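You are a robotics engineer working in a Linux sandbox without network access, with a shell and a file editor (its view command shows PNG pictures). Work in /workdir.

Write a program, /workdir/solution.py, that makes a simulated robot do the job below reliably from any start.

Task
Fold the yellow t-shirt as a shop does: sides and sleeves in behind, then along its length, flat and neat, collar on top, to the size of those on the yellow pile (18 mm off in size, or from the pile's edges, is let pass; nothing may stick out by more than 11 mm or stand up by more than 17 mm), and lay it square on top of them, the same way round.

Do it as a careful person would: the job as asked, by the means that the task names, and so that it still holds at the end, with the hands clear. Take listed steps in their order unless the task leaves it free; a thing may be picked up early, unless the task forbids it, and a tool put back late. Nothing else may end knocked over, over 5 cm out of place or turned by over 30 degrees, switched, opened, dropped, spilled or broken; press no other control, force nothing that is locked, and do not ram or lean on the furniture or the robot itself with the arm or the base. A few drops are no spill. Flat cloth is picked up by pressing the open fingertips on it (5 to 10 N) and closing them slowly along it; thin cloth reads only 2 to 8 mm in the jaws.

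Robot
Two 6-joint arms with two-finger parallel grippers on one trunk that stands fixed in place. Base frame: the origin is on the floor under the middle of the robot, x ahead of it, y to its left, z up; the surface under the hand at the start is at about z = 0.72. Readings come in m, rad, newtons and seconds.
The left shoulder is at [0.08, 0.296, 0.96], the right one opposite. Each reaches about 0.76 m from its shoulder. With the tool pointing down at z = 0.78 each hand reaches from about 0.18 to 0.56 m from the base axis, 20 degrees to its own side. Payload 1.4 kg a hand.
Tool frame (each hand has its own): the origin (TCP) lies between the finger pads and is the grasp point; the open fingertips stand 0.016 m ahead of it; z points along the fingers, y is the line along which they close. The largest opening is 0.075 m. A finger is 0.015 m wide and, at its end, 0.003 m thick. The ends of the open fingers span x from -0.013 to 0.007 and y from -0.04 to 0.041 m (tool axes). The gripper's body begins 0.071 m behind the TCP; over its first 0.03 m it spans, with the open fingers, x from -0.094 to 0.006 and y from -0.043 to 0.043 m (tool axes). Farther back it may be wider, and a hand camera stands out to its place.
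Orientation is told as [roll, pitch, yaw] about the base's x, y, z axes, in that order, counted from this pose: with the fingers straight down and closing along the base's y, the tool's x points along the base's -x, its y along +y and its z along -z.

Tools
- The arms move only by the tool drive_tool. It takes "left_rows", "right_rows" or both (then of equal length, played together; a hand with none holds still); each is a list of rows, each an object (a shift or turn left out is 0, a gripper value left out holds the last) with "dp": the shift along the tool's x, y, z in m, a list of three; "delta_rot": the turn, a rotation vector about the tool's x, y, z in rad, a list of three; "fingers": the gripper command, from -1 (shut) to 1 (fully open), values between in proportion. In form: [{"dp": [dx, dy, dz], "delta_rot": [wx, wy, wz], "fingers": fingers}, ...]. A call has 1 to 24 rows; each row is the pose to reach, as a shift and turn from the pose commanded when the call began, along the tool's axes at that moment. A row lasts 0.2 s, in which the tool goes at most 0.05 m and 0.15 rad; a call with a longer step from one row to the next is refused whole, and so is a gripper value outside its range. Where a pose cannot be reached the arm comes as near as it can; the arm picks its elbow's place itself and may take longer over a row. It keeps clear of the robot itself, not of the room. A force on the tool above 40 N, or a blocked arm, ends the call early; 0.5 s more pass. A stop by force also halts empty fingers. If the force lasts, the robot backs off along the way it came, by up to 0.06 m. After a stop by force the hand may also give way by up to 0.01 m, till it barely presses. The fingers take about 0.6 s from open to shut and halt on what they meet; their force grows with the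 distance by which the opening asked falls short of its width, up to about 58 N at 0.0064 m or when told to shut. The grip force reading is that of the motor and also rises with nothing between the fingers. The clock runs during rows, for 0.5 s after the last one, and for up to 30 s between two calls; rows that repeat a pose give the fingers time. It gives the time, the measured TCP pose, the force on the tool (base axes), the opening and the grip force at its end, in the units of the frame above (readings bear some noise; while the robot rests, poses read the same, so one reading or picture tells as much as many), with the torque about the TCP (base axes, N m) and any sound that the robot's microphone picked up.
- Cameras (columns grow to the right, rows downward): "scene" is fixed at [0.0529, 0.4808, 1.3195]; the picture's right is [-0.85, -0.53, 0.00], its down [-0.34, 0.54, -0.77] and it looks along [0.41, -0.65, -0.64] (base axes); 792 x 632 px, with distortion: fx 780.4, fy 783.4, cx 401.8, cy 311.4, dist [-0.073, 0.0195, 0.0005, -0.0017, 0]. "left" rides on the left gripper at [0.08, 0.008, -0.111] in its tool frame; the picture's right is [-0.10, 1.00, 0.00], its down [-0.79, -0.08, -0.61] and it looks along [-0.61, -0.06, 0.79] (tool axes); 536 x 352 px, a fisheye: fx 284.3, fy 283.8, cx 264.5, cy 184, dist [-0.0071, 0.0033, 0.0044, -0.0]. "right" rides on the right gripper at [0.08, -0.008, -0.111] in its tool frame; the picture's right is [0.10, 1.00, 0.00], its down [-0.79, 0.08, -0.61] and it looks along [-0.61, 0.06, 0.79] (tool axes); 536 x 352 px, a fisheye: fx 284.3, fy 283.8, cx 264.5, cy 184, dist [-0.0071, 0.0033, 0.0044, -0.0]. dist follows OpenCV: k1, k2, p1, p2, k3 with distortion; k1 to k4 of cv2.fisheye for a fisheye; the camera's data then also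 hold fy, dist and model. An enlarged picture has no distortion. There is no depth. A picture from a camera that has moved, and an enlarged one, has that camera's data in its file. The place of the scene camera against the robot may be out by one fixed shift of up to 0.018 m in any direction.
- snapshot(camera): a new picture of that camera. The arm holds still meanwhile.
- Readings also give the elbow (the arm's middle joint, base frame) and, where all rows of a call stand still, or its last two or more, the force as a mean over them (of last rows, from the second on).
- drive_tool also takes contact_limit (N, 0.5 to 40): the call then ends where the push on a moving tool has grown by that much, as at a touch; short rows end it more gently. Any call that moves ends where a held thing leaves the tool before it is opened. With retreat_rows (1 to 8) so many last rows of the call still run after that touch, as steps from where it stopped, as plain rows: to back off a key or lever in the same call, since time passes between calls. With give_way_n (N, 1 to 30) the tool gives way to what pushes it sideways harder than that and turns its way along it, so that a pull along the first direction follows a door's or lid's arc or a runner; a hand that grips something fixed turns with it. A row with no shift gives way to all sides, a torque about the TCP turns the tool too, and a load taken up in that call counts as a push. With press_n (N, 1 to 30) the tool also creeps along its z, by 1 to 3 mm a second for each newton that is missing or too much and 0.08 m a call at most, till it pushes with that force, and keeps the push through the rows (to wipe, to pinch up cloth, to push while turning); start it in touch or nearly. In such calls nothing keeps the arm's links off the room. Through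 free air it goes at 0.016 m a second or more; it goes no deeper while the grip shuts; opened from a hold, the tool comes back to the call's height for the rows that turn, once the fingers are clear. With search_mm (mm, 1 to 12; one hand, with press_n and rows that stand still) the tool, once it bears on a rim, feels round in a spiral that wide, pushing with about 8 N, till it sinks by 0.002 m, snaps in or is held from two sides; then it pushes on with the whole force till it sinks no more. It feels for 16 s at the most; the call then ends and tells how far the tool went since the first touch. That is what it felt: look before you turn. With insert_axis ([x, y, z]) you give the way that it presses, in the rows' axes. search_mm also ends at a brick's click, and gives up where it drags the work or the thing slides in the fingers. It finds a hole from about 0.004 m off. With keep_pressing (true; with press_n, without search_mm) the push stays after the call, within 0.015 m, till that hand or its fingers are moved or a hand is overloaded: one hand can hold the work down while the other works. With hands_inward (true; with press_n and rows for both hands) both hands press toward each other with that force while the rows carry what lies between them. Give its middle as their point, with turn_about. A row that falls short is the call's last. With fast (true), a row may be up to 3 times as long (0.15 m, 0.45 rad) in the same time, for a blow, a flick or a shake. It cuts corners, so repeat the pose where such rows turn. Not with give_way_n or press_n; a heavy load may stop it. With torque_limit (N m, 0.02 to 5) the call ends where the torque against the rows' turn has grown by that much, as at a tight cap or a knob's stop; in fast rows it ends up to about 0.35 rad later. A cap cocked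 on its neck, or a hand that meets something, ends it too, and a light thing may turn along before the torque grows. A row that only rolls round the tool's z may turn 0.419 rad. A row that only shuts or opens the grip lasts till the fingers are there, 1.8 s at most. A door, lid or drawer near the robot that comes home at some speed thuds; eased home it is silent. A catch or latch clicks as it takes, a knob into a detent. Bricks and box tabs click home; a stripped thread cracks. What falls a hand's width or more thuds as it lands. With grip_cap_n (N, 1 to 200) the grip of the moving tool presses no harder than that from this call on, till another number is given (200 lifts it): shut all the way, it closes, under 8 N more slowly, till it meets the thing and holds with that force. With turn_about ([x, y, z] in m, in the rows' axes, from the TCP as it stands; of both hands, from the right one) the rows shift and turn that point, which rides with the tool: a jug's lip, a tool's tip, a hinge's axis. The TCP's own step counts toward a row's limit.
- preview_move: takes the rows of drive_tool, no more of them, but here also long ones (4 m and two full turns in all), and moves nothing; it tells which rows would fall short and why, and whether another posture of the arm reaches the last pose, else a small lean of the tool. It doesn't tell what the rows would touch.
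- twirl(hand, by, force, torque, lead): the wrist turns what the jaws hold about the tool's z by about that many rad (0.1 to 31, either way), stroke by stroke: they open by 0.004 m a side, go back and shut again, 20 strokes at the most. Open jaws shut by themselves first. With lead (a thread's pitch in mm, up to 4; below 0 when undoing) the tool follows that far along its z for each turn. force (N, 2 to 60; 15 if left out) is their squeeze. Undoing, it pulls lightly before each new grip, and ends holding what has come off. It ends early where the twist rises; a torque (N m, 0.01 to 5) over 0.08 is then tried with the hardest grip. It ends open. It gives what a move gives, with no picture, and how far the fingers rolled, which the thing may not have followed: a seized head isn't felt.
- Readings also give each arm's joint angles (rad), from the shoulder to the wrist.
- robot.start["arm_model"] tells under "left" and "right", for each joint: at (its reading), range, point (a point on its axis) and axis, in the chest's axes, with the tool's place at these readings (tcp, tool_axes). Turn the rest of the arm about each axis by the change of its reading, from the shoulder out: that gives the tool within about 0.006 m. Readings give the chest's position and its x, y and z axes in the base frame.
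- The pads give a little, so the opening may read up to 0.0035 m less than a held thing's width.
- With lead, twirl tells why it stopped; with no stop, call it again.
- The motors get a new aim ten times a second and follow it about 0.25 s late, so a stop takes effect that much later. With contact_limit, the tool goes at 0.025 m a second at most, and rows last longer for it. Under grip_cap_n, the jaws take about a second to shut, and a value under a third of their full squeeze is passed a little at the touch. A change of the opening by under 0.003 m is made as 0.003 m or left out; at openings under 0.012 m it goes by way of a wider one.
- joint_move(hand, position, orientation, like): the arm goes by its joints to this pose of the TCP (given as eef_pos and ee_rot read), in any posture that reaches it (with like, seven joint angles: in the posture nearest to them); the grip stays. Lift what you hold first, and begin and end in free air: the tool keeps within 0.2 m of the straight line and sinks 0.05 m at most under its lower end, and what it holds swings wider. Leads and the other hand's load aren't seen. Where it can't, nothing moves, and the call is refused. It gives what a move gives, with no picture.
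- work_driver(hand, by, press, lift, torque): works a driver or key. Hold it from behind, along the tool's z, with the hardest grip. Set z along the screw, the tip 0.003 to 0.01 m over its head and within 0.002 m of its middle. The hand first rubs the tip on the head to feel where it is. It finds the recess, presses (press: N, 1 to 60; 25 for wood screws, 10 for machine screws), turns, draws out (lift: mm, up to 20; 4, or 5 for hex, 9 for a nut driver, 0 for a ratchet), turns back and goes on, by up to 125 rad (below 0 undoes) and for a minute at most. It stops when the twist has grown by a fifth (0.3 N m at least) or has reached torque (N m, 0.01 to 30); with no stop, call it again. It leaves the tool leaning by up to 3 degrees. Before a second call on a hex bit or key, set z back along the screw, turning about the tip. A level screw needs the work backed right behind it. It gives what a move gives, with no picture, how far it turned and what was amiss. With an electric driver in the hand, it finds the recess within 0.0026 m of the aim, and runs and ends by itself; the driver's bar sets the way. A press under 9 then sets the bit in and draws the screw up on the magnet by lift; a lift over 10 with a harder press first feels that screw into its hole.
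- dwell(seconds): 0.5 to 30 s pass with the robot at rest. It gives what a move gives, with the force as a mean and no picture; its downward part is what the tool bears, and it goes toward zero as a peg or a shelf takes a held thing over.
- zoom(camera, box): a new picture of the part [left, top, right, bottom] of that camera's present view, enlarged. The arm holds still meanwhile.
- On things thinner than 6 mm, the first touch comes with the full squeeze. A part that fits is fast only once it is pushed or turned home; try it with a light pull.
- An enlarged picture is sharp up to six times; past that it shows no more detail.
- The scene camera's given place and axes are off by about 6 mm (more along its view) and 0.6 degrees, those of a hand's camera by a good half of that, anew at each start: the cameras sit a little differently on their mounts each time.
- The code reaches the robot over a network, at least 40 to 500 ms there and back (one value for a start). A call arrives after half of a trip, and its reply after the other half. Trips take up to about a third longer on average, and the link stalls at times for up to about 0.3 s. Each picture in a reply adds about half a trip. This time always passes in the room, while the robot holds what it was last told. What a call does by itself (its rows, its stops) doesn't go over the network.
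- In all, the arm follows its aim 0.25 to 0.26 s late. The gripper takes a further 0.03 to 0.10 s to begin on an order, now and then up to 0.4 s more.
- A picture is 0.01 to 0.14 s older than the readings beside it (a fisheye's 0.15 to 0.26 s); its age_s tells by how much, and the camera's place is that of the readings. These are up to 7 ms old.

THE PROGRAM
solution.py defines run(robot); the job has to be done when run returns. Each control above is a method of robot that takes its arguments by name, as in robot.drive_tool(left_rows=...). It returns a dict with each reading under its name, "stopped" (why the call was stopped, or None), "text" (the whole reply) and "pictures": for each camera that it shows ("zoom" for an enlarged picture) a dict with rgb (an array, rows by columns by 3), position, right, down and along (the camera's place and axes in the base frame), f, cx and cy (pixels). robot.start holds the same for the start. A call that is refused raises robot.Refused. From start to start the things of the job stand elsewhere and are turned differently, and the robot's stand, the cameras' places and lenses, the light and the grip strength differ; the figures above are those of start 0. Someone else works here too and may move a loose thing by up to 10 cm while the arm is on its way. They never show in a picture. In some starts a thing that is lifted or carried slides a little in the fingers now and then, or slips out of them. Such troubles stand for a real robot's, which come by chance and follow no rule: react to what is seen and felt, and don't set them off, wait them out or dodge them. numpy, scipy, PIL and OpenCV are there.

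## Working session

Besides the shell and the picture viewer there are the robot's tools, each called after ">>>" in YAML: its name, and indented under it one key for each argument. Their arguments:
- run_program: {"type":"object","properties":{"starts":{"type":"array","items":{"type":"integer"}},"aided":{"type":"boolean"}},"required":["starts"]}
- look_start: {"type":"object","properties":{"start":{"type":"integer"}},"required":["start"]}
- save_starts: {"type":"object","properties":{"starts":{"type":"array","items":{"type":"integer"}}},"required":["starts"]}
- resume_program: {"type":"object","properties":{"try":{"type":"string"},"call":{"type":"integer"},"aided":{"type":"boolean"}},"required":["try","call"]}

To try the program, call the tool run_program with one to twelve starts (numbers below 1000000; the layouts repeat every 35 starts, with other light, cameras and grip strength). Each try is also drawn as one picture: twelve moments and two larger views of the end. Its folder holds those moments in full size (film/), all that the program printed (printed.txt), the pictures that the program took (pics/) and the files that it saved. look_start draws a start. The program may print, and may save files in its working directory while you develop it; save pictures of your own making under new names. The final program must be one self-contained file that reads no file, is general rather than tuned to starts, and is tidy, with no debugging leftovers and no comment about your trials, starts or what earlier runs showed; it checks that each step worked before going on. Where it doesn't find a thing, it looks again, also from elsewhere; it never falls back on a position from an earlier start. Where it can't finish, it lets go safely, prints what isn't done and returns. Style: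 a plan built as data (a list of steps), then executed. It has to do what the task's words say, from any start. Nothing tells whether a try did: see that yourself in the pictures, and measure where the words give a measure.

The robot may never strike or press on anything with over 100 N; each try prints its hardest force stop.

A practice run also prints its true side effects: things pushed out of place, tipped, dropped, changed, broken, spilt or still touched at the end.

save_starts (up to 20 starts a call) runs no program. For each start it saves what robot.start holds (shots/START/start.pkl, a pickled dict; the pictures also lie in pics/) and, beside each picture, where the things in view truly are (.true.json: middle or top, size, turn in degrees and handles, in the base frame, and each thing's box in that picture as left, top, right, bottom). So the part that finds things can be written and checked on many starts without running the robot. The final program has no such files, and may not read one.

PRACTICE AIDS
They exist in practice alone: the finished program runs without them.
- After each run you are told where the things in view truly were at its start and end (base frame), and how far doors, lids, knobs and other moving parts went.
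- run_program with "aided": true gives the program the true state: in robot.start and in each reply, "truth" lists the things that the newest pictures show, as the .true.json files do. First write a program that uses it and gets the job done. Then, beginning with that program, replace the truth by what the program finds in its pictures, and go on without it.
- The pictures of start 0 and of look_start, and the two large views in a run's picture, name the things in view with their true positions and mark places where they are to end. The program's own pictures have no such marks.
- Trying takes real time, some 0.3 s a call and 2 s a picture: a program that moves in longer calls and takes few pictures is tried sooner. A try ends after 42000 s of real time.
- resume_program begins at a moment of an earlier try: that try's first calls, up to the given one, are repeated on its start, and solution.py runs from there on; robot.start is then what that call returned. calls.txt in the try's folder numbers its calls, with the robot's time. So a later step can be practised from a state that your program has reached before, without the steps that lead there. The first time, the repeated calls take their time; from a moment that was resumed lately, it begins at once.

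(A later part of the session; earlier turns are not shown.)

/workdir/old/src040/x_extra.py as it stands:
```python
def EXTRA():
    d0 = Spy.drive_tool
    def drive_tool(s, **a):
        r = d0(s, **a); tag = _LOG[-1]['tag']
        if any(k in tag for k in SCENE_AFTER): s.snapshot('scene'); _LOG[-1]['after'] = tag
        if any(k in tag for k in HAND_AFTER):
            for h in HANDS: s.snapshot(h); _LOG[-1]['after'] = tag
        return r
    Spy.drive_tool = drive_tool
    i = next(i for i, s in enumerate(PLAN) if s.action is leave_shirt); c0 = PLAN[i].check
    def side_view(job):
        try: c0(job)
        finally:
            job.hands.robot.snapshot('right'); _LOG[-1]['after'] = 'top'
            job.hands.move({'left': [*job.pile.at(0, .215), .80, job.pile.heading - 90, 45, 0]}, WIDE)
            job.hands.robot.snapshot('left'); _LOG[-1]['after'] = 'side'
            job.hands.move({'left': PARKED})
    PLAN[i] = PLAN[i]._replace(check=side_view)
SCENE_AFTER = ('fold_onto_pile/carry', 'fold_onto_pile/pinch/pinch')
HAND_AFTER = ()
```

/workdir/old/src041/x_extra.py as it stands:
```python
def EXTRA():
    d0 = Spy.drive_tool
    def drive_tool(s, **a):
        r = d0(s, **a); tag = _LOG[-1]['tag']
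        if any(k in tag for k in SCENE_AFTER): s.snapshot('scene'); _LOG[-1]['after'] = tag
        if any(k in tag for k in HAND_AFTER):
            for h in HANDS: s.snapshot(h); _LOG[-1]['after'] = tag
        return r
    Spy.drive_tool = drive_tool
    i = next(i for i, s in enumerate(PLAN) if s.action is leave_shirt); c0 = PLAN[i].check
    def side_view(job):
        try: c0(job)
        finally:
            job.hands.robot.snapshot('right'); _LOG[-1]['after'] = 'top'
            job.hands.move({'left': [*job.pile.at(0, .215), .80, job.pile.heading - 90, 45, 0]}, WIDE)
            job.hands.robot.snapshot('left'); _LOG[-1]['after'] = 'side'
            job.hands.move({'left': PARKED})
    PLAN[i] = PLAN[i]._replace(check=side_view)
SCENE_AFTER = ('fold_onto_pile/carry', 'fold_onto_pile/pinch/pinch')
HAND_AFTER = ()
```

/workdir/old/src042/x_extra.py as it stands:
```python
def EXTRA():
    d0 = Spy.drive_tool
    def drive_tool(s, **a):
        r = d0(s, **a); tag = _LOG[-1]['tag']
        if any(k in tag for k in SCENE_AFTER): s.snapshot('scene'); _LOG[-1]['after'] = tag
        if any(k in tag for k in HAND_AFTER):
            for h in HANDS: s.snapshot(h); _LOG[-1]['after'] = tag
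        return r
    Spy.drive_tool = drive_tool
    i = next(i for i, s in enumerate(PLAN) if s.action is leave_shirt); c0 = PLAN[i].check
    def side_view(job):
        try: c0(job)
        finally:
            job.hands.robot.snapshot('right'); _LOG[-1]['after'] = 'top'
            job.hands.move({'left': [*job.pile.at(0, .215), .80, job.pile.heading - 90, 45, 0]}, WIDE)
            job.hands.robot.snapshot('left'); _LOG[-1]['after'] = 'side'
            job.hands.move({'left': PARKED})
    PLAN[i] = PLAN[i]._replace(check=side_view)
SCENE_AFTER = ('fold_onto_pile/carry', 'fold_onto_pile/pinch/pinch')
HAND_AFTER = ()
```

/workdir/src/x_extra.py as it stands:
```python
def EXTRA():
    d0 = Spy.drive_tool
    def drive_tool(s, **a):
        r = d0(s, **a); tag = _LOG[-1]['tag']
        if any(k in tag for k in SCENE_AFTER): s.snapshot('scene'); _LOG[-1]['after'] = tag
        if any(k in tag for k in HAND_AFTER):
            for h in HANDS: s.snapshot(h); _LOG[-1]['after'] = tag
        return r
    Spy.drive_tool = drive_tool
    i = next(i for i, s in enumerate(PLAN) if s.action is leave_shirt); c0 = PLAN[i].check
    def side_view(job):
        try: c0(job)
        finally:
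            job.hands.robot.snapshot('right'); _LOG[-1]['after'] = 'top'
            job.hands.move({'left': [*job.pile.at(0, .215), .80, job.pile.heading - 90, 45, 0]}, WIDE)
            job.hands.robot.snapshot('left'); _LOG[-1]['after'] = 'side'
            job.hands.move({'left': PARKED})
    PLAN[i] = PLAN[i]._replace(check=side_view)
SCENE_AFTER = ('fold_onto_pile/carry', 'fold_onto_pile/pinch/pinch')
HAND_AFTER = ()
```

View /workdir/v/m.jpg

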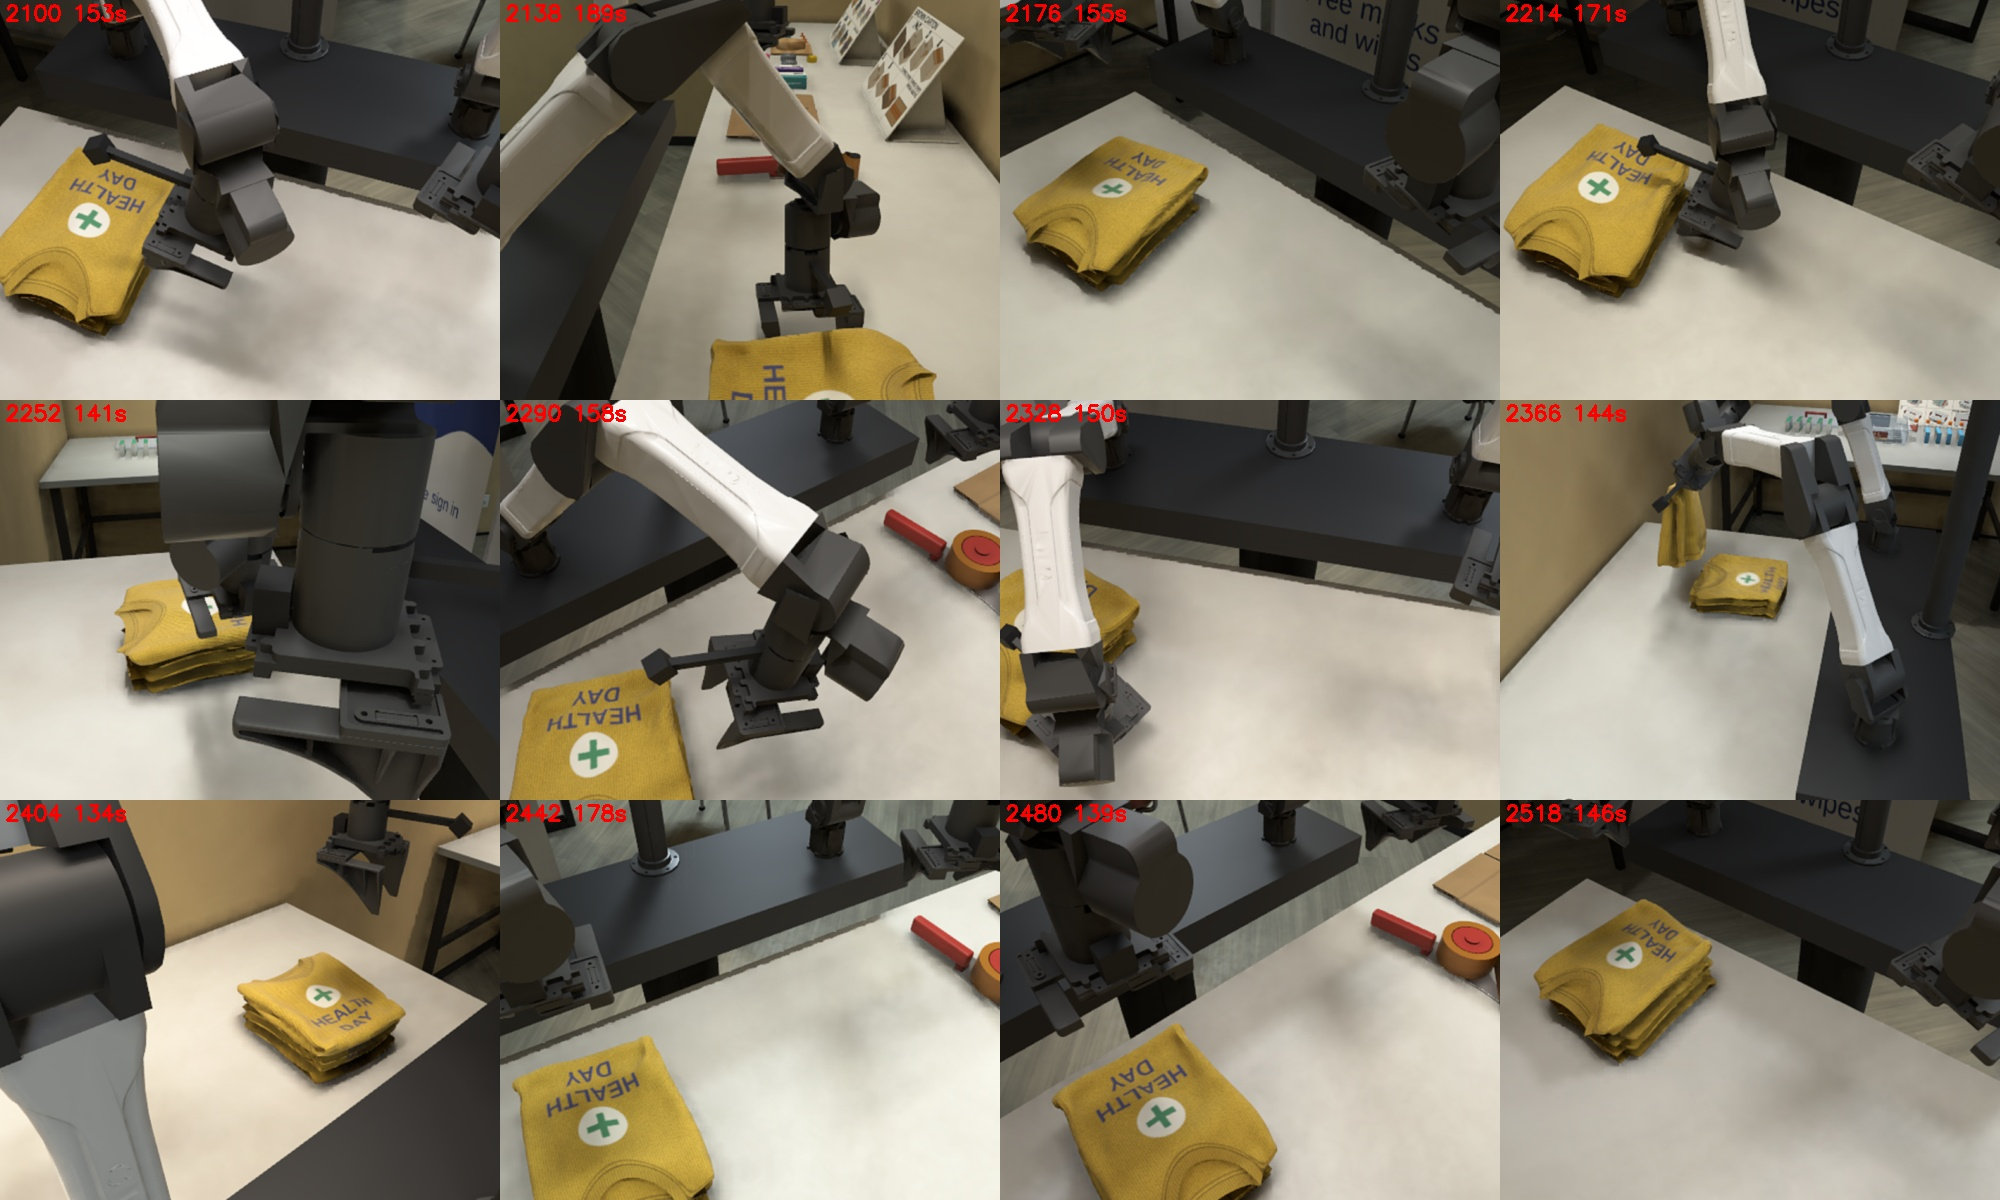

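```bash
cd /workdir && ls && wc -l solution.py && cmp solution.py old/solution042.py && echo same && cat src/e_job.py
```

```text
build.py
cal1.py
cal2.py
cal3.py
cal4.py
cal5.py
cam.py
cmp.py
d2.py
d3.py
dry.py
e1.py
e2.py
e3.py
e4.py
e5.py
e6.py
e7.py
fake.py
kin.py
lg.py
lib0.py
lib1.py
lib2.py
m1.py
m2.py
mk10.py
mk11.py
mk12.py
mk13.py
mk14.py
mk15.py
mk16.py
mk17.py
mk18.py
mk19.py
mk20.py
mk21.py
mk22.py
mk23.py
mk5.py
mk6.py
mk7.py
mk8.py
mk9.py
mkvar.py
mont.py
off.py
old
p1.py
p2.py
p3.py
pics
pl1.py
pl2.py
r1.py
r10.py
r11.py
r12.py
r13.py
r14.py
r15.py
r16.py
r17.py
r17b.py
r18.py
r19.py
r2.py
r20.py
r20b.py
r21.py
r22.py
r23.py
r24.py
r25.py
r26.py
r27.py
r28.py
r29.py
r3.py
r30.py
r31.py
r32.py
r33.py
r34.py
r35.py
r36.py
r37.py
r38.py
r39.py
r4.py
r40.py
r41.py
r42.py
r43.py
r44.py
r45.py
r46.py
r47.py
r48.py
r49.py
r5.py
r50.py
r51.py
r52.py
r53.py
r54.py
r6.py
r7.py
r7old.py
r8.py
r9.py
rep.py
runs
seg.py
shots
solution.py
src
start0
t042.py
t1.py
t10.py
t11.py
t12.py
t13.py
t14.py
t2.py
t3.py
t4.py
t5.py
t6.py
t7.py
t8.py
t9.py
tfake.py
tmp
truths.py
v
vis0.py
w1.py
994 solution.py
same


# ---------------------------------------------------------------- the job

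TRIES = 3
TOLERANCE = 0.018                     # how far the folded shirt's edges may lie from the pile's
AGREEMENT = 0.6                       # the share of an outline that has to match the pictures
SURVEY = [{"left": [0.28, 0.20, 0.975, -10, 0, 0], "right": [0.28, -0.30, 0.975, -10, 0, 0]},
          {"left": [0.28, 0.20, 0.975, -35, 0, 0], "right": [0.28, -0.15, 0.975, 25, 0, 0]}]
ELSEWHERE = np.array([[0, 0, 0, 0, 0, 0], [0.03, 0.04, 0.05, 15, 0, 0], [-0.02, -0.04, 0.07, -15, -8, 0]])
PARKED = [0.32, 0.30, 0.96, -20, 0, 0]

SLANT = 53                            # the heading at which both hands reach the shirt's left side
SIDE_PINCHES = [(0.208, 0.094), (HEM + 0.025, 0.107)]                  # on the left fold: shoulder and hem
SIDE_SPAN = 0.428                     # between the hands while they hold that fold
SIDE_FOLD_X = 0.405                   # where the shirt is hung up
SIDE_END = -0.018                     # how far beyond that the hands let go
STRIP_PLACE = np.array([0.44, 0.125])
STRIP_TOUCHES = [(0.115, 0.06, -45, 10), (-0.12, -0.02, -42, -18)]     # the tilts keep the arms apart
TAUT = 0.006                          # how far each hand draws outward while they slide the shirt

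NEAR_PILE_Y = -0.21
FOLD_AT = -0.01                       # where the strip is pinched, along its length
FOLD_SPAN, FOLD_OPENING = 0.135, 0.06
PRESSED = TABLE + 0.005               # where fingertips truly are that press on the strip
FOLD_TILT, HANG_TILT = 24, 48         # the hands tilt further while the strip hangs, which keeps its sides shut
FOLD_VIEW = dict(height=0.13, span=0.17, tilt=22)
LAY = [  # along the pile, height above it, swing, tilt, span
    (0.128, 0.285, 45, HANG_TILT, FOLD_SPAN),
    (0.123, 0.230, 42, HANG_TILT, FOLD_SPAN),
    (-0.003, 0.123, 33, 28, 0.139),
    (-0.071, 0.055, 26, FOLD_TILT, 0.141),
    (-0.099, 0.024, 24, FOLD_TILT, 0.141),
    (-0.111, 0.016, 24, FOLD_TILT, 0.141),
]
LEAST_TURN, MOST_TURN = 2.4, 7        # of that way, when the shirt has to be laid again
SKEW_STEP = 0.002                     # how finely the collar end is measured
SKEW_BIAS = 0.0025                    # how much further to the left it seems than it is

PUSH_ANGLE = -85.5                    # from the pile's heading to a push square on its left side
PUSH_HEIGHT, PUSH_TILT = 0.009, -16   # only the lowest shirt is touched
PUSH_STAGE = 0.045                    # the hand's height is set right again after so long a way
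FRICTION_RADIUS = 0.094               # how far from its middle the pile's weight bears, on average
PUSHES = np.array([(length, length * rate) for length in np.r_[0, np.arange(0.03, 0.19, 0.015)]
                   for rate in range(-450, 451, 50)])


class Job:
    """The hands, and the shirt and the pile as last seen."""

    def __init__(self, robot):
        self.hands = Hands(robot)
        self.shirt = self.pile = None
        self.home = None              # the pile where it stood before it was touched
        self.bare_pile = None         # the pile where it stood to take the shirt
        self.attempt = 0

    def sight(self, pictures, guess, doubt, least_edges):
        """The thing as the pictures show it, or None. The hands are then steered by what they saw."""
        thing = fit(pictures, guess, doubt, 2.5 * PLAY)
        if thing.edge_count < least_edges or thing.agreement < AGREEMENT:
            return None
        for picture in pictures:
            picture.arm.error = picture.error
        return thing

    def find(self, expected, view):
        """Look for a thing round the place where it is expected, from elsewhere if need be."""
        x, y = expected.place
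        area, headings = (x - 0.13, x + 0.13, y - 0.13, y + 0.13), expected.heading + np.arange(-42, 43, 6)
        for shift in ELSEWHERE:
            for hand in view:
                self.hands.arms[hand].error = self.hands.arms[hand].usual_error
            self.hands.move({hand: view[hand] + shift for hand in view}, WIDE)
            pictures = self.hands.look(view)
            thing = self.sight(pictures, search(pictures, expected.shape, area, headings), 0.05, 35)
            if thing:
                return thing
        raise Trouble(f"the {expected.shape.name} is not to be seen")

    def find_shirt(self):
        y = self.shirt.place[1]
        self.shirt = self.find(self.shirt, {"left": [0.30, y + 0.17, 0.965, -15, 0, 0],
                                            "right": [0.28, min(y - 0.17, -0.1), 0.965, 22, 0, 0]})

    def find_pile(self):
        pile = self.pile
        self.pile = self.find(pile, {"right": [*pile.at(-0.05, 0), pile.shape.top + 0.19, pile.heading, 0, 0]})

    def look_again(self, thing, hands=HANDS):
        """A thing as the hands see it from where they are, just before they touch it."""
        seen = self.sight(self.hands.look(hands), thing, 0.03, 20)
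        if not seen:
            raise Trouble(f"the {thing.shape.name} no longer lies where it was seen")
        return seen

    def pinch(self, poses, opening, force, plumb=False):
        """Pinch the shirt; wider and more slowly if that has failed before."""
        self.hands.pinch(poses, opening + 0.007 * self.attempt, force, 2 + self.attempt, plumb)

    def turn(self, place, heading, touches, opening, delay):
        """Slide the shirt to a new place and heading; a delay over 1 holds the shift back.

        Each hand has a touch: its u, v and yaw on the shirt, and the tilt that it takes on the way."""
        shirt, count = self.shirt, int(np.clip(abs(heading - self.shirt.heading) / 4.4, 10, 22))
        paths = {hand: [] for hand in HANDS}
        for k in np.r_[0, eased(count)]:
            stage = Thing(shirt.shape, shirt.place + (place - shirt.place) * k ** delay,
                          shirt.heading + (heading - shirt.heading) * k, shirt.warp)
            for hand, (u, v, yaw, tilt) in zip(HANDS, touches):
                point = stage.at(u, v) + TAUT * k * unit(stage.heading + bearing((u, v)))
                needed = self.hands.arms[hand].tilt_needed(point, stage.heading + yaw) if shirt.shape is STRIP else 0
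                paths[hand].append([*point, shirt.shape.top, stage.heading + yaw, needed + tilt * k, 0])
        self.hands.slide({hand: np.array(path) for hand, path in paths.items()}, 5, opening)
        self.shirt = Thing(shirt.shape, place, heading)

    def strip_axis(self):
        """A point on the middle line of the strip's collar half, abreast of the badge, and that line's heading."""
        shirt = self.shirt
        near, far = ((shirt.at(u, v) + shirt.at(u, -v)) / 2 for u, v in STRIP_SIDE[1:])
        heading = bearing(far - near)
        return near + unit(heading) * ((shirt.at(*STRIP.badge) - near) @ unit(heading)), heading

    def pile_left(self):
        return max(self.pile.at(u, WIDTH / 2 + 0.008)[1] for u in (-LENGTH / 2, LENGTH / 2))

    def let_go(self):
        """Lay down what the hands hold, open them and raise them."""
        hands = self.hands
        if hands.loaded():
            tips = [arm.tip() for arm in hands.arms.values()]
            floor = PILE_TOP if any(np.linalg.norm(tip[:2] - self.pile.place) < 0.16 for tip in tips) else TABLE
            goals = hands.shifted(HANDS, [0, 0, min(floor + 0.03 - min(tip[2] for tip in tips), 0)])
            with suppress(Trouble):
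                hands.move({hand: goal * [1, 1, 1, 1, 0.6, 0.4] for hand, goal in goals.items()})
        with suppress(Trouble):
            hands.release([0, 0], 0.04)
        with suppress(Trouble):
            hands.move({hand: goal * [1, 1, 1, 1, 1, 0] for hand, goal in hands.shifted(HANDS, [0, 0, 0.02]).items()})


# ---------------------------------------------------------------- the steps

def survey(job):
    """Find the shirt and the pile, and learn the arms' errors from the shirt's known outline."""
    pictures = []
    for view in SURVEY:
        job.hands.move({hand: view[hand] + ELSEWHERE[job.attempt] for hand in HANDS}, WIDE)
        pictures += job.hands.look()
    guess = search(pictures, FLAT, (0.28, 0.64, -0.2, 0.28), np.arange(-40, 41, 5))
    shirt = fit(pictures, guess, 0.05, ERROR_SPREAD, (0.06, 0.045, 0.03, 0.018, 0.01, 0.008))
    if shirt.edge_count < 120 or shirt.agreement < 0.85:
        raise Trouble("no yellow t-shirt is seen lying flat")
    for arm in job.hands.arms.values():
        arm.usual_error = arm.error = np.mean([picture.error for picture in pictures if picture.arm is arm], 0)
    job.shirt = Thing(SHIRT, shirt.place, shirt.heading)
    area = (0.22, 0.58, -0.64, min(shirt.place[1] - 0.27, -0.18))
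    job.pile = search([picture for picture in pictures if picture.arm.hand == "right"], PILE, area, np.arange(-40, 41, 5))


def pile_is_seen(job):
    job.find_pile()


def turn_shirt(job):
    job.find_shirt()
    shirt = job.shirt
    room = 0 if job.attempt else np.clip(job.pile_left() + 0.315 - shirt.place[1], 0, 0.03)
    sleeve = np.clip(0.61 - shirt.at(0, 0.17)[0], 0.07, 0.1)
    job.turn(np.array([0.495, shirt.place[1] + room]), SLANT, [(sleeve, 0.17, -40, 0), (-0.14, -0.115, -40, 0)], 0.05, 0.8)


def side_is_in_reach(job):
    job.find_shirt()
    far, near = (job.shirt.at(*pinch)[0] for pinch in SIDE_PINCHES)
    if abs(job.shirt.heading - SLANT) > 12 or near < 0.245 or far > 0.58:
        raise Trouble("the shirt's left side is out of reach")


def fold_sides(job):
    """Hang the shirt from its left fold, lay its right side down, and lay the body back over it."""
    if job.attempt:
        job.find_shirt()
    hands = job.hands
    tilt = hands.arms["left"].tilt_needed(job.shirt.at(*SIDE_PINCHES[0]), job.shirt.heading)

    def over(height):
        return np.r_[between(*(job.shirt.at(*pinch) for pinch in SIDE_PINCHES), SHIRT.top + height), 0, tilt, 0]

    def at(out, height, swing, rise):
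        """A row for abreast, and the direction in which a hand gives out more cloth there."""
        return [*(origin + out * unit(-3)), TABLE + height, -3, SIDE_SPAN, swing, 8, 0, *unit(180 - rise)]

    for height in 0.08, 0.03:
        hands.move(abreast(over(height), facing=False))
        job.shirt = job.look_again(job.shirt)
    job.pinch(abreast(over(0), facing=False), 0.035, 7)
    begin = np.r_[over(0), 0, 0]
    origin = np.array([SIDE_FOLD_X, max(job.pile_left() + 0.275, min(0.03, job.shirt.place[1] + 0.04))])
    lifted = [*(begin[:2] + [0.012, -0.008]), TABLE + 0.08, begin[3] + 2, SIDE_SPAN, 7, tilt, 0, 0, 0]
    swung = [*((begin[:2] + origin) / 2 + [0.02, 0]), TABLE + 0.27, (begin[3] - 3) / 2, SIDE_SPAN, 26, tilt / 2 + 8, 4, 0, 0]
    hanging, spread = at(0, 0.41, 46, 90), at(0.19, 0.2, 36, 90)
    for waypoints, count in [
            ([begin, lifted], 4),
            ([lifted, swung, hanging], 13),
            ([hanging, at(0.02, 0.37, 44, 90), spread], 10),
            ([spread, at(SIDE_END + 0.118, 0.118, 27, 45), at(SIDE_END + 0.022, 0.035, 25, 10), at(SIDE_END, 0.014, 25, 0)], 12)]:
        rows = curve(waypoints, count)
        paths = abreast(rows[:, :8], facing=False)
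        for hand, (_, v) in zip(HANDS, SIDE_PINCHES):
            paths[hand][:, [0, 2]] += 2 * (v - 0.095) * rows[:, 8:]
        hands.carry(paths)
    hands.release([-0.02, 0])
    job.shirt = Thing(STRIP, origin + (SIDE_END + 0.093) * unit(-3), 88)


def sides_are_in(job):
    job.find_shirt()


def turn_strip(job):
    if job.attempt:
        job.find_shirt()
    job.turn(STRIP_PLACE, -3, STRIP_TOUCHES, WIDE, 2)


def strip_is_ahead(job):
    job.find_shirt()
    if abs(job.shirt.heading) > 16 or np.linalg.norm(job.shirt.place - STRIP_PLACE) > 0.04:
        raise Trouble("the strip does not lie straight ahead")


def near_pile(home):
    """The pile where both hands reach it clear of the robot's body, turned toward its way home."""
    x = np.clip(home.place[0], 0.392, 0.425)
    return Thing(PILE, [x, NEAR_PILE_Y], np.clip(home.heading / 3 + 200 * (home.place[0] - x) - 1, -4, 6))


def fetch_pile(job):
    """Press on the middle of the pile and draw it."""
    job.find_pile()
    pile = job.pile
    job.hands.move({"right": [*pile.at(-0.02, 0), PILE_TOP + 0.09, pile.heading, 0, 0]})
    if np.linalg.norm(job.look_again(pile, ["right"]).place - pile.place) > 0.025:
        raise Trouble("the pile has been moved")
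    job.home = job.home or pile
    goal = near_pile(job.home)
    begin = np.r_[pile.place, PILE_TOP, pile.heading, 0, 0]
    way = np.r_[goal.place, PILE_TOP, goal.heading, 0, 0] - begin
    way[:2] += 0.01 * unit(bearing(way))
    steps = np.r_[0, eased(int(np.clip(np.linalg.norm(way[:2]) / 0.015, 8, 24)))]
    job.hands.slide({"right": begin + steps[:, None] * way}, 10, WIDE)
    job.pile = goal


def pile_is_near(job):
    job.find_pile()
    job.bare_pile, goal = job.pile, near_pile(job.home)
    if np.linalg.norm(job.pile.place - goal.place) > 0.02 or abs(job.pile.heading - goal.heading) > 7:
        raise Trouble("the pile is not within reach of both hands")


def over_pile(pile, along, height, swing=0, tilt=FOLD_TILT, span=FOLD_SPAN, turn=0):
    """A row for abreast, on the pile's middle line or on one that is turned about the place where the hands end."""
    end, heading = LAY[-1][0], pile.heading + turn
    place = pile.at(PILE_MIDDLE[0] + end, PILE_MIDDLE[1]) + (along - end) * unit(heading)
    return [*place, PILE_TOP + height, heading, span, swing, tilt, tilt]


def collar_skew(job, errors):
    """How far the collar end lies to the pile's left. Each hand sees its own side while it still holds the fold."""
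    u, v = np.meshgrid(np.arange(0.085, 0.111, 0.005), np.arange(0.05, 0.15, SKEW_STEP), indexing="ij")
    axes, middle, skew = turned([0, 0, np.radians(job.pile.heading)]), np.r_[job.pile.at(*PILE_MIDDLE), PILE_TOP + 0.012], 0
    for picture, error, side in zip(job.hands.look(), errors, (1, -1)):
        picture.error = error
        tint, _, white = picture.colours(picture.pixels(middle + np.dstack([u, side * v, 0 * u]) @ axes.T))
        skew += side * SKEW_STEP / 2 * ((tint > 0) & ~white).sum(1).max()
    return skew - SKEW_BIAS


def lay_on_pile(job, errors):
    """Lay the hanging strip down from the pile's far end. If it comes to lie askew, lift it and lay it again, turned."""
    hands, turn = job.hands, 0
    lay = [over_pile(job.pile, *waypoint) for waypoint in LAY]
    for tries_left in reversed(range(TRIES)):
        hands.carry(abreast(curve(lay[:3], 10), facing=True))
        hands.follow(abreast(curve(lay[2:], 10), facing=True))
        if not tries_left or hands.loaded() < 2:
            break
        skew = collar_skew(job, errors)
        better = np.clip(turn - np.degrees(skew / LENGTH), -MOST_TURN, MOST_TURN)
        if abs(better - turn) < LEAST_TURN:
            break
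        back, turn = [lay[-1], lay[3], lay[2]], better
        lay = [over_pile(job.pile, *waypoint, turn=turn) for waypoint in LAY]
        hands.carry(abreast(curve([*back, lay[0]], 15), facing=True))


def fold_onto_pile(job):
    """Hang the strip from its middle, and lay both halves on the pile, the hem's half below.

    Both are looked at from the same pose of the hands, so that the cameras' errors cancel."""
    if job.attempt:
        job.find_shirt()
        pile_is_near(job)
    hands, arms = job.hands, job.hands.arms.values()

    def on_strip(height, swing=0, tilt=FOLD_TILT, span=FOLD_SPAN):
        point, heading = job.strip_axis()
        return [*(point + (FOLD_AT - BADGE) * unit(heading)), STRIP.top + height, heading, span, swing, tilt, tilt]

    hands.move(abreast(over_pile(job.pile, -0.03, **FOLD_VIEW), facing=True), FOLD_OPENING)
    job.pile = job.look_again(job.pile)
    errors_at_pile = [arm.error for arm in arms]
    hands.move(abreast(on_strip(**FOLD_VIEW), facing=True))
    job.shirt = job.look_again(job.shirt)
    hands.move(abreast(on_strip(0.04), facing=True))
    job.pinch(abreast(on_strip(0), facing=True), FOLD_OPENING, 12, plumb=True)
    felt = [np.r_[np.zeros(8), PRESSED - arm.tip()[2]] for arm in arms]
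    lifted, rising = on_strip(0.07, 4, tilt=FOLD_TILT + 6), on_strip(0.16, 12, tilt=HANG_TILT)
    hanging = np.add(on_strip(0.32, 32, tilt=HANG_TILT), [0.03, -0.06, 0, (job.pile.heading - job.shirt.heading) / 2, 0, 0, 0, 0])
    hands.carry(abreast(curve([on_strip(0), lifted], 4), facing=True))
    for arm, error in zip(arms, np.add(errors_at_pile, felt)):
        arm.error = error
    hands.carry(abreast(curve([lifted, rising, hanging, over_pile(job.pile, *LAY[0])], 17), facing=True))
    lay_on_pile(job, errors_at_pile)
    job.pile = Thing(ON_PILE, job.bare_pile.at(*PILE_MIDDLE), job.bare_pile.heading)


def hands_are_down(job):
    if any(arm.tip()[2] > PILE_TOP + 0.04 for arm in job.hands.arms.values()):
        raise Trouble("the hands have not come down on the pile")


def leave_shirt(job):
    if not job.attempt:
        job.hands.release(-0.012 * unit(job.pile.heading), 0.04)
    job.hands.move({"left": PARKED, "right": [*job.pile.at(-0.05, -0.06), 0.98, job.pile.heading + 20, 0, 0]}, WIDE)


def shirt_is_on_pile(job):
    """Each edge of the folded shirt lies on the pile's, as far as the camera can tell."""
    aim = job.pile
    job.find_pile()
    shifts = np.array([job.pile.at(*corner) - aim.at(*corner) for corner in both_sides(PACKET_SIDE)])
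    job.pile = job.pile.riding_on(job.bare_pile)
    off = max(abs((shifts[i] + shifts[i - 1]) @ unit(aim.heading + 90 * i)) / 2 for i in range(4))
    if off > TOLERANCE + SLACK:
        raise Trouble(f"an edge of the folded shirt lies {off * 1000:.0f} mm from the pile's")


def next_push(pile, home):
    """The length and turn of the first of the two pushes that bring the pile nearest home; 0 when it is there."""
    length, turn = PUSHES.T
    effort = 0.7 * (length > 0) + turn ** 2 / np.maximum(length, 0.01) / 4000
    first = length * unit(pile.heading + turn / 2 + PUSH_ANGLE)
    second = length * unit(pile.heading + turn[:, None] + turn / 2 + PUSH_ANGLE)
    miss = (pile.place - home.place)[:, None, None] + first[:, :, None] + second
    askew = pile.heading - home.heading + turn[:, None] + turn
    costs = (miss ** 2).sum(0) / 0.011 ** 2 + (askew / 8) ** 2 + effort[:, None] + effort
    one, two = PUSHES[list(np.unravel_index(costs.argmin(), costs.shape))]
    return one if one[0] else two


def push_pile(job, length, turn):
    """Push low on the pile's left side with both fingertips, off its middle as far as the turn needs."""
    hands, pile = job.hands, job.pile
    offset = np.clip(-np.radians(turn) / length * FRICTION_RADIUS ** 2, -0.04, 0.04)

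    def pushed(k):
        shift = k * length * unit(pile.heading + k * turn / 2 + PUSH_ANGLE)
        return Thing(pile.shape, pile.place + shift, pile.heading + k * turn)

    def beside(stage, gap=0.0, height=PUSH_HEIGHT + 0.0015 * job.attempt):
        yaw = stage.heading + PUSH_ANGLE + 180
        return [*(stage.place + (WIDTH / 2 + gap) * unit(yaw) + offset * unit(yaw - 90)), TABLE + height, yaw, PUSH_TILT, 0]

    hands.move({"right": beside(pile, 0.04, 0.15)}, WIDE)
    hands.move({"right": beside(pile, 0.04)})
    job.pile = pushed(1)
    try:
        hands.move({"right": beside(pile, 0.012)})
        stages = 1 + int(max(length / PUSH_STAGE, abs(turn) / 12))
        for stage in range(stages):
            hands.follow({"right": [beside(pushed(k)) for k in (stage + eased(5)) / stages]})
    finally:
        here = hands.now("right")
        retreat = [here + np.r_[back * unit(here[3]), up, 0, 0, 0] for back, up in ((0, 0), (0.03, 0.01), (0.04, 0.14))]
        hands.follow({"right": curve(retreat, 7)})


def return_pile(job):
    """Push the pile home by stages, looking after each."""
    if not job.home:
        return
    job.hands.move({"left": PARKED})
    if job.attempt or job.pile.shape is PILE:
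        job.find_pile()
    for _ in range(4):
        length, turn = next_push(job.pile, job.home)
        if not length:
            break
        push_pile(job, length, turn)
        job.find_pile()


def pile_is_home(job):
    if job.home and (np.linalg.norm(job.home.place - job.pile.place) > 0.04 or abs(job.home.heading - job.pile.heading) > 25):
        raise Trouble("the pile is not back in its place")


# ---------------------------------------------------------------- the plan
# once: the step cannot be done over when its moves have run through. always: it is done even after a failure.

Step = namedtuple("Step", "name action check once always", defaults=(False, False))

PLAN = [
    Step("find the shirt and the pile", survey, pile_is_seen),
    Step("turn the shirt within reach of both hands", turn_shirt, side_is_in_reach),
    Step("fold the sides and sleeves in behind", fold_sides, sides_are_in, once=True),
    Step("turn the shirt back", turn_strip, strip_is_ahead),
    Step("draw the pile within reach", fetch_pile, pile_is_near),
    Step("fold the shirt along its length, square on the pile", fold_onto_pile, hands_are_down, once=True),
    Step("leave it lying square on the pile, the hands clear", leave_shirt, shirt_is_on_pile, once=True),
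    Step("push the pile back to its place", return_pile, pile_is_home, always=True),
]


def carry_out(job, step):
    """Do a step till its check passes. Gives what is wrong in the end, or None."""
    for job.attempt in range(TRIES):
        ran_through = False
        try:
            step.action(job)
            ran_through = True
            step.check(job)
            return None
        except Trouble as trouble:
            wrong = trouble
        if not ran_through or job.hands.loaded():
            job.let_go()
        if ran_through and step.once:
            break
    return wrong


def run(robot):
    job, failed = Job(robot), False
    for step in PLAN:
        if failed and not step.always:
            print(f"Not done: {step.name}.")
        elif wrong := carry_out(job, step):
            print(f"Not done: {step.name} ({wrong}).")
            failed = True
```

```bash
cd /workdir && ls old | head -80; grep -il "pat\b\|flatten\|smooth\|iron" old/*.py old/*/*.py *.py 2>/dev/null | head; cat mk23.py; cat t042.py; ls runs | tail -45 | tr '\n' ' '; ls runs/042 | head -20
```

```text
solution042.py
src014
src017
src019
src021
src023
src024
src027
src028
src028b
src030
src034
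src036
src037
src038
src039
src040
src041
src042
old/solution042.py
old/src014/a_geom.py
old/src014/x_extra.py
old/src017/a_geom.py
old/src019/a_geom.py
old/src021/a_geom.py
old/src023/a_geom.py
old/src024/a_geom.py
old/src027/a_geom.py
old/src028/a_geom.py
from build import *
build({None:dict(SCENE_AFTER=(),HAND_AFTER=())},open('src/x_extra.py').read())
import numpy as np
# start: middle, hemL, hemR, neck, top shirt (x,y,yaw), lowest at end, lowest at start, top at start
D={2100:([.35,-.343],[.476,-.355],(.358,-.346,-100),(.363,-.352,-101),(.348,-.345,-95),(.345,-.345,-93)),
2138:([.476,-.538],[.598,-.522],(.485,-.541,-83),(.492,-.534,-84),(.479,-.544,-90),(.475,-.548,-88)),
2176:([.466,-.373],[.593,-.343],(.475,-.383,-81),(.482,-.374,-83),(.475,-.371,-86),(.469,-.378,-85)),
2214:([.508,-.402],[.634,-.392],(.514,-.402,-82),(.522,-.393,-83),(.517,-.38,-92),(.514,-.383,-91)),
2252:([.444,-.466],[.566,-.434],(.454,-.467,-77),(.459,-.458,-79),(.447,-.463,-82),(.442,-.472,-81)),
2290:([.334,-.514],[.452,-.538],(.341,-.51,-97),(.345,-.514,-99),(.336,-.497,-94),(.333,-.498,-92)),
2328:([.339,-.419],[.46,-.434],(.339,-.417,-102),(.348,-.428,-101),(.329,-.406,-96),(.326,-.405,-94)),
2366:([.428,-.374],[.557,-.375],(.434,-.382,-86),(.441,-.377,-88),(.439,-.373,-88),(.433,-.379,-87)),
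2404:([.368,-.356],[.483,-.395],(.371,-.358,-106),(.375,-.361,-108),(.361,-.351,-105),(.357,-.348,-104)),
2442:([.384,-.428],[.51,-.428],(.395,-.427,-90),(.399,-.426,-92),(.386,-.418,-94),(.383,-.418,-93)),
2480:([.386,-.438],[.51,-.47],(.392,-.443,-104),(.396,-.447,-106),(.4,-.447,-107),(.396,-.445,-106)),
2518:([.353,-.35],[.481,-.356],(.362,-.341,-93),(.365,-.341,-95),(.359,-.323,-88),(.353,-.329,-87))}
def loc(p,b):
    h=np.radians(b[2]+90); d=np.subtract(p[:2],b[:2])*1e3; return np.round([d@[np.cos(h),np.sin(h)],d@[-np.sin(h),np.cos(h)]])
for s,(m,n,t,l,l0,t0) in D.items():
    a,b=loc(m,t),loc(n,t); print(s,'middle',a,'neck',b,'axis %.0f'%np.degrees(np.arctan2(*(b-a)[::-1])),'| pile off %.0f mm %d deg'%(max(np.hypot(l[0]-l0[0],l[1]-l0[1]),np.hypot(t[0]-t0[0],t[1]-t0[1]))*1e3,t[2]-t0[2]),'shear',loc(t,l)-loc(t0,l0))
039_start1290 039_start1440 039_start1463 039_start1474 039_start1502 039_start1519 039_start1523 039_start1543 039_start1566 040_start1049 040_start1066 040_start1107 040_start1290 040_start1440 040_start1463 040_start1474 040_start1502 040_start1519 040_start1523 040_start1543 040_start1566 041_start1049 041_start1066 041_start1107 041_start1290 041_start1440 041_start1463 041_start1474 041_start1502 041_start1519 041_start1523 041_start1543 041_start1566 042_start2100 042_start2138 042_start2176 042_start2214 042_start2252 042_start2290 042_start2328 042_start2366 042_start2404 042_start2442 042_start2480 042_start2518 ls: cannot access 'runs/042': No such file or directory
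```

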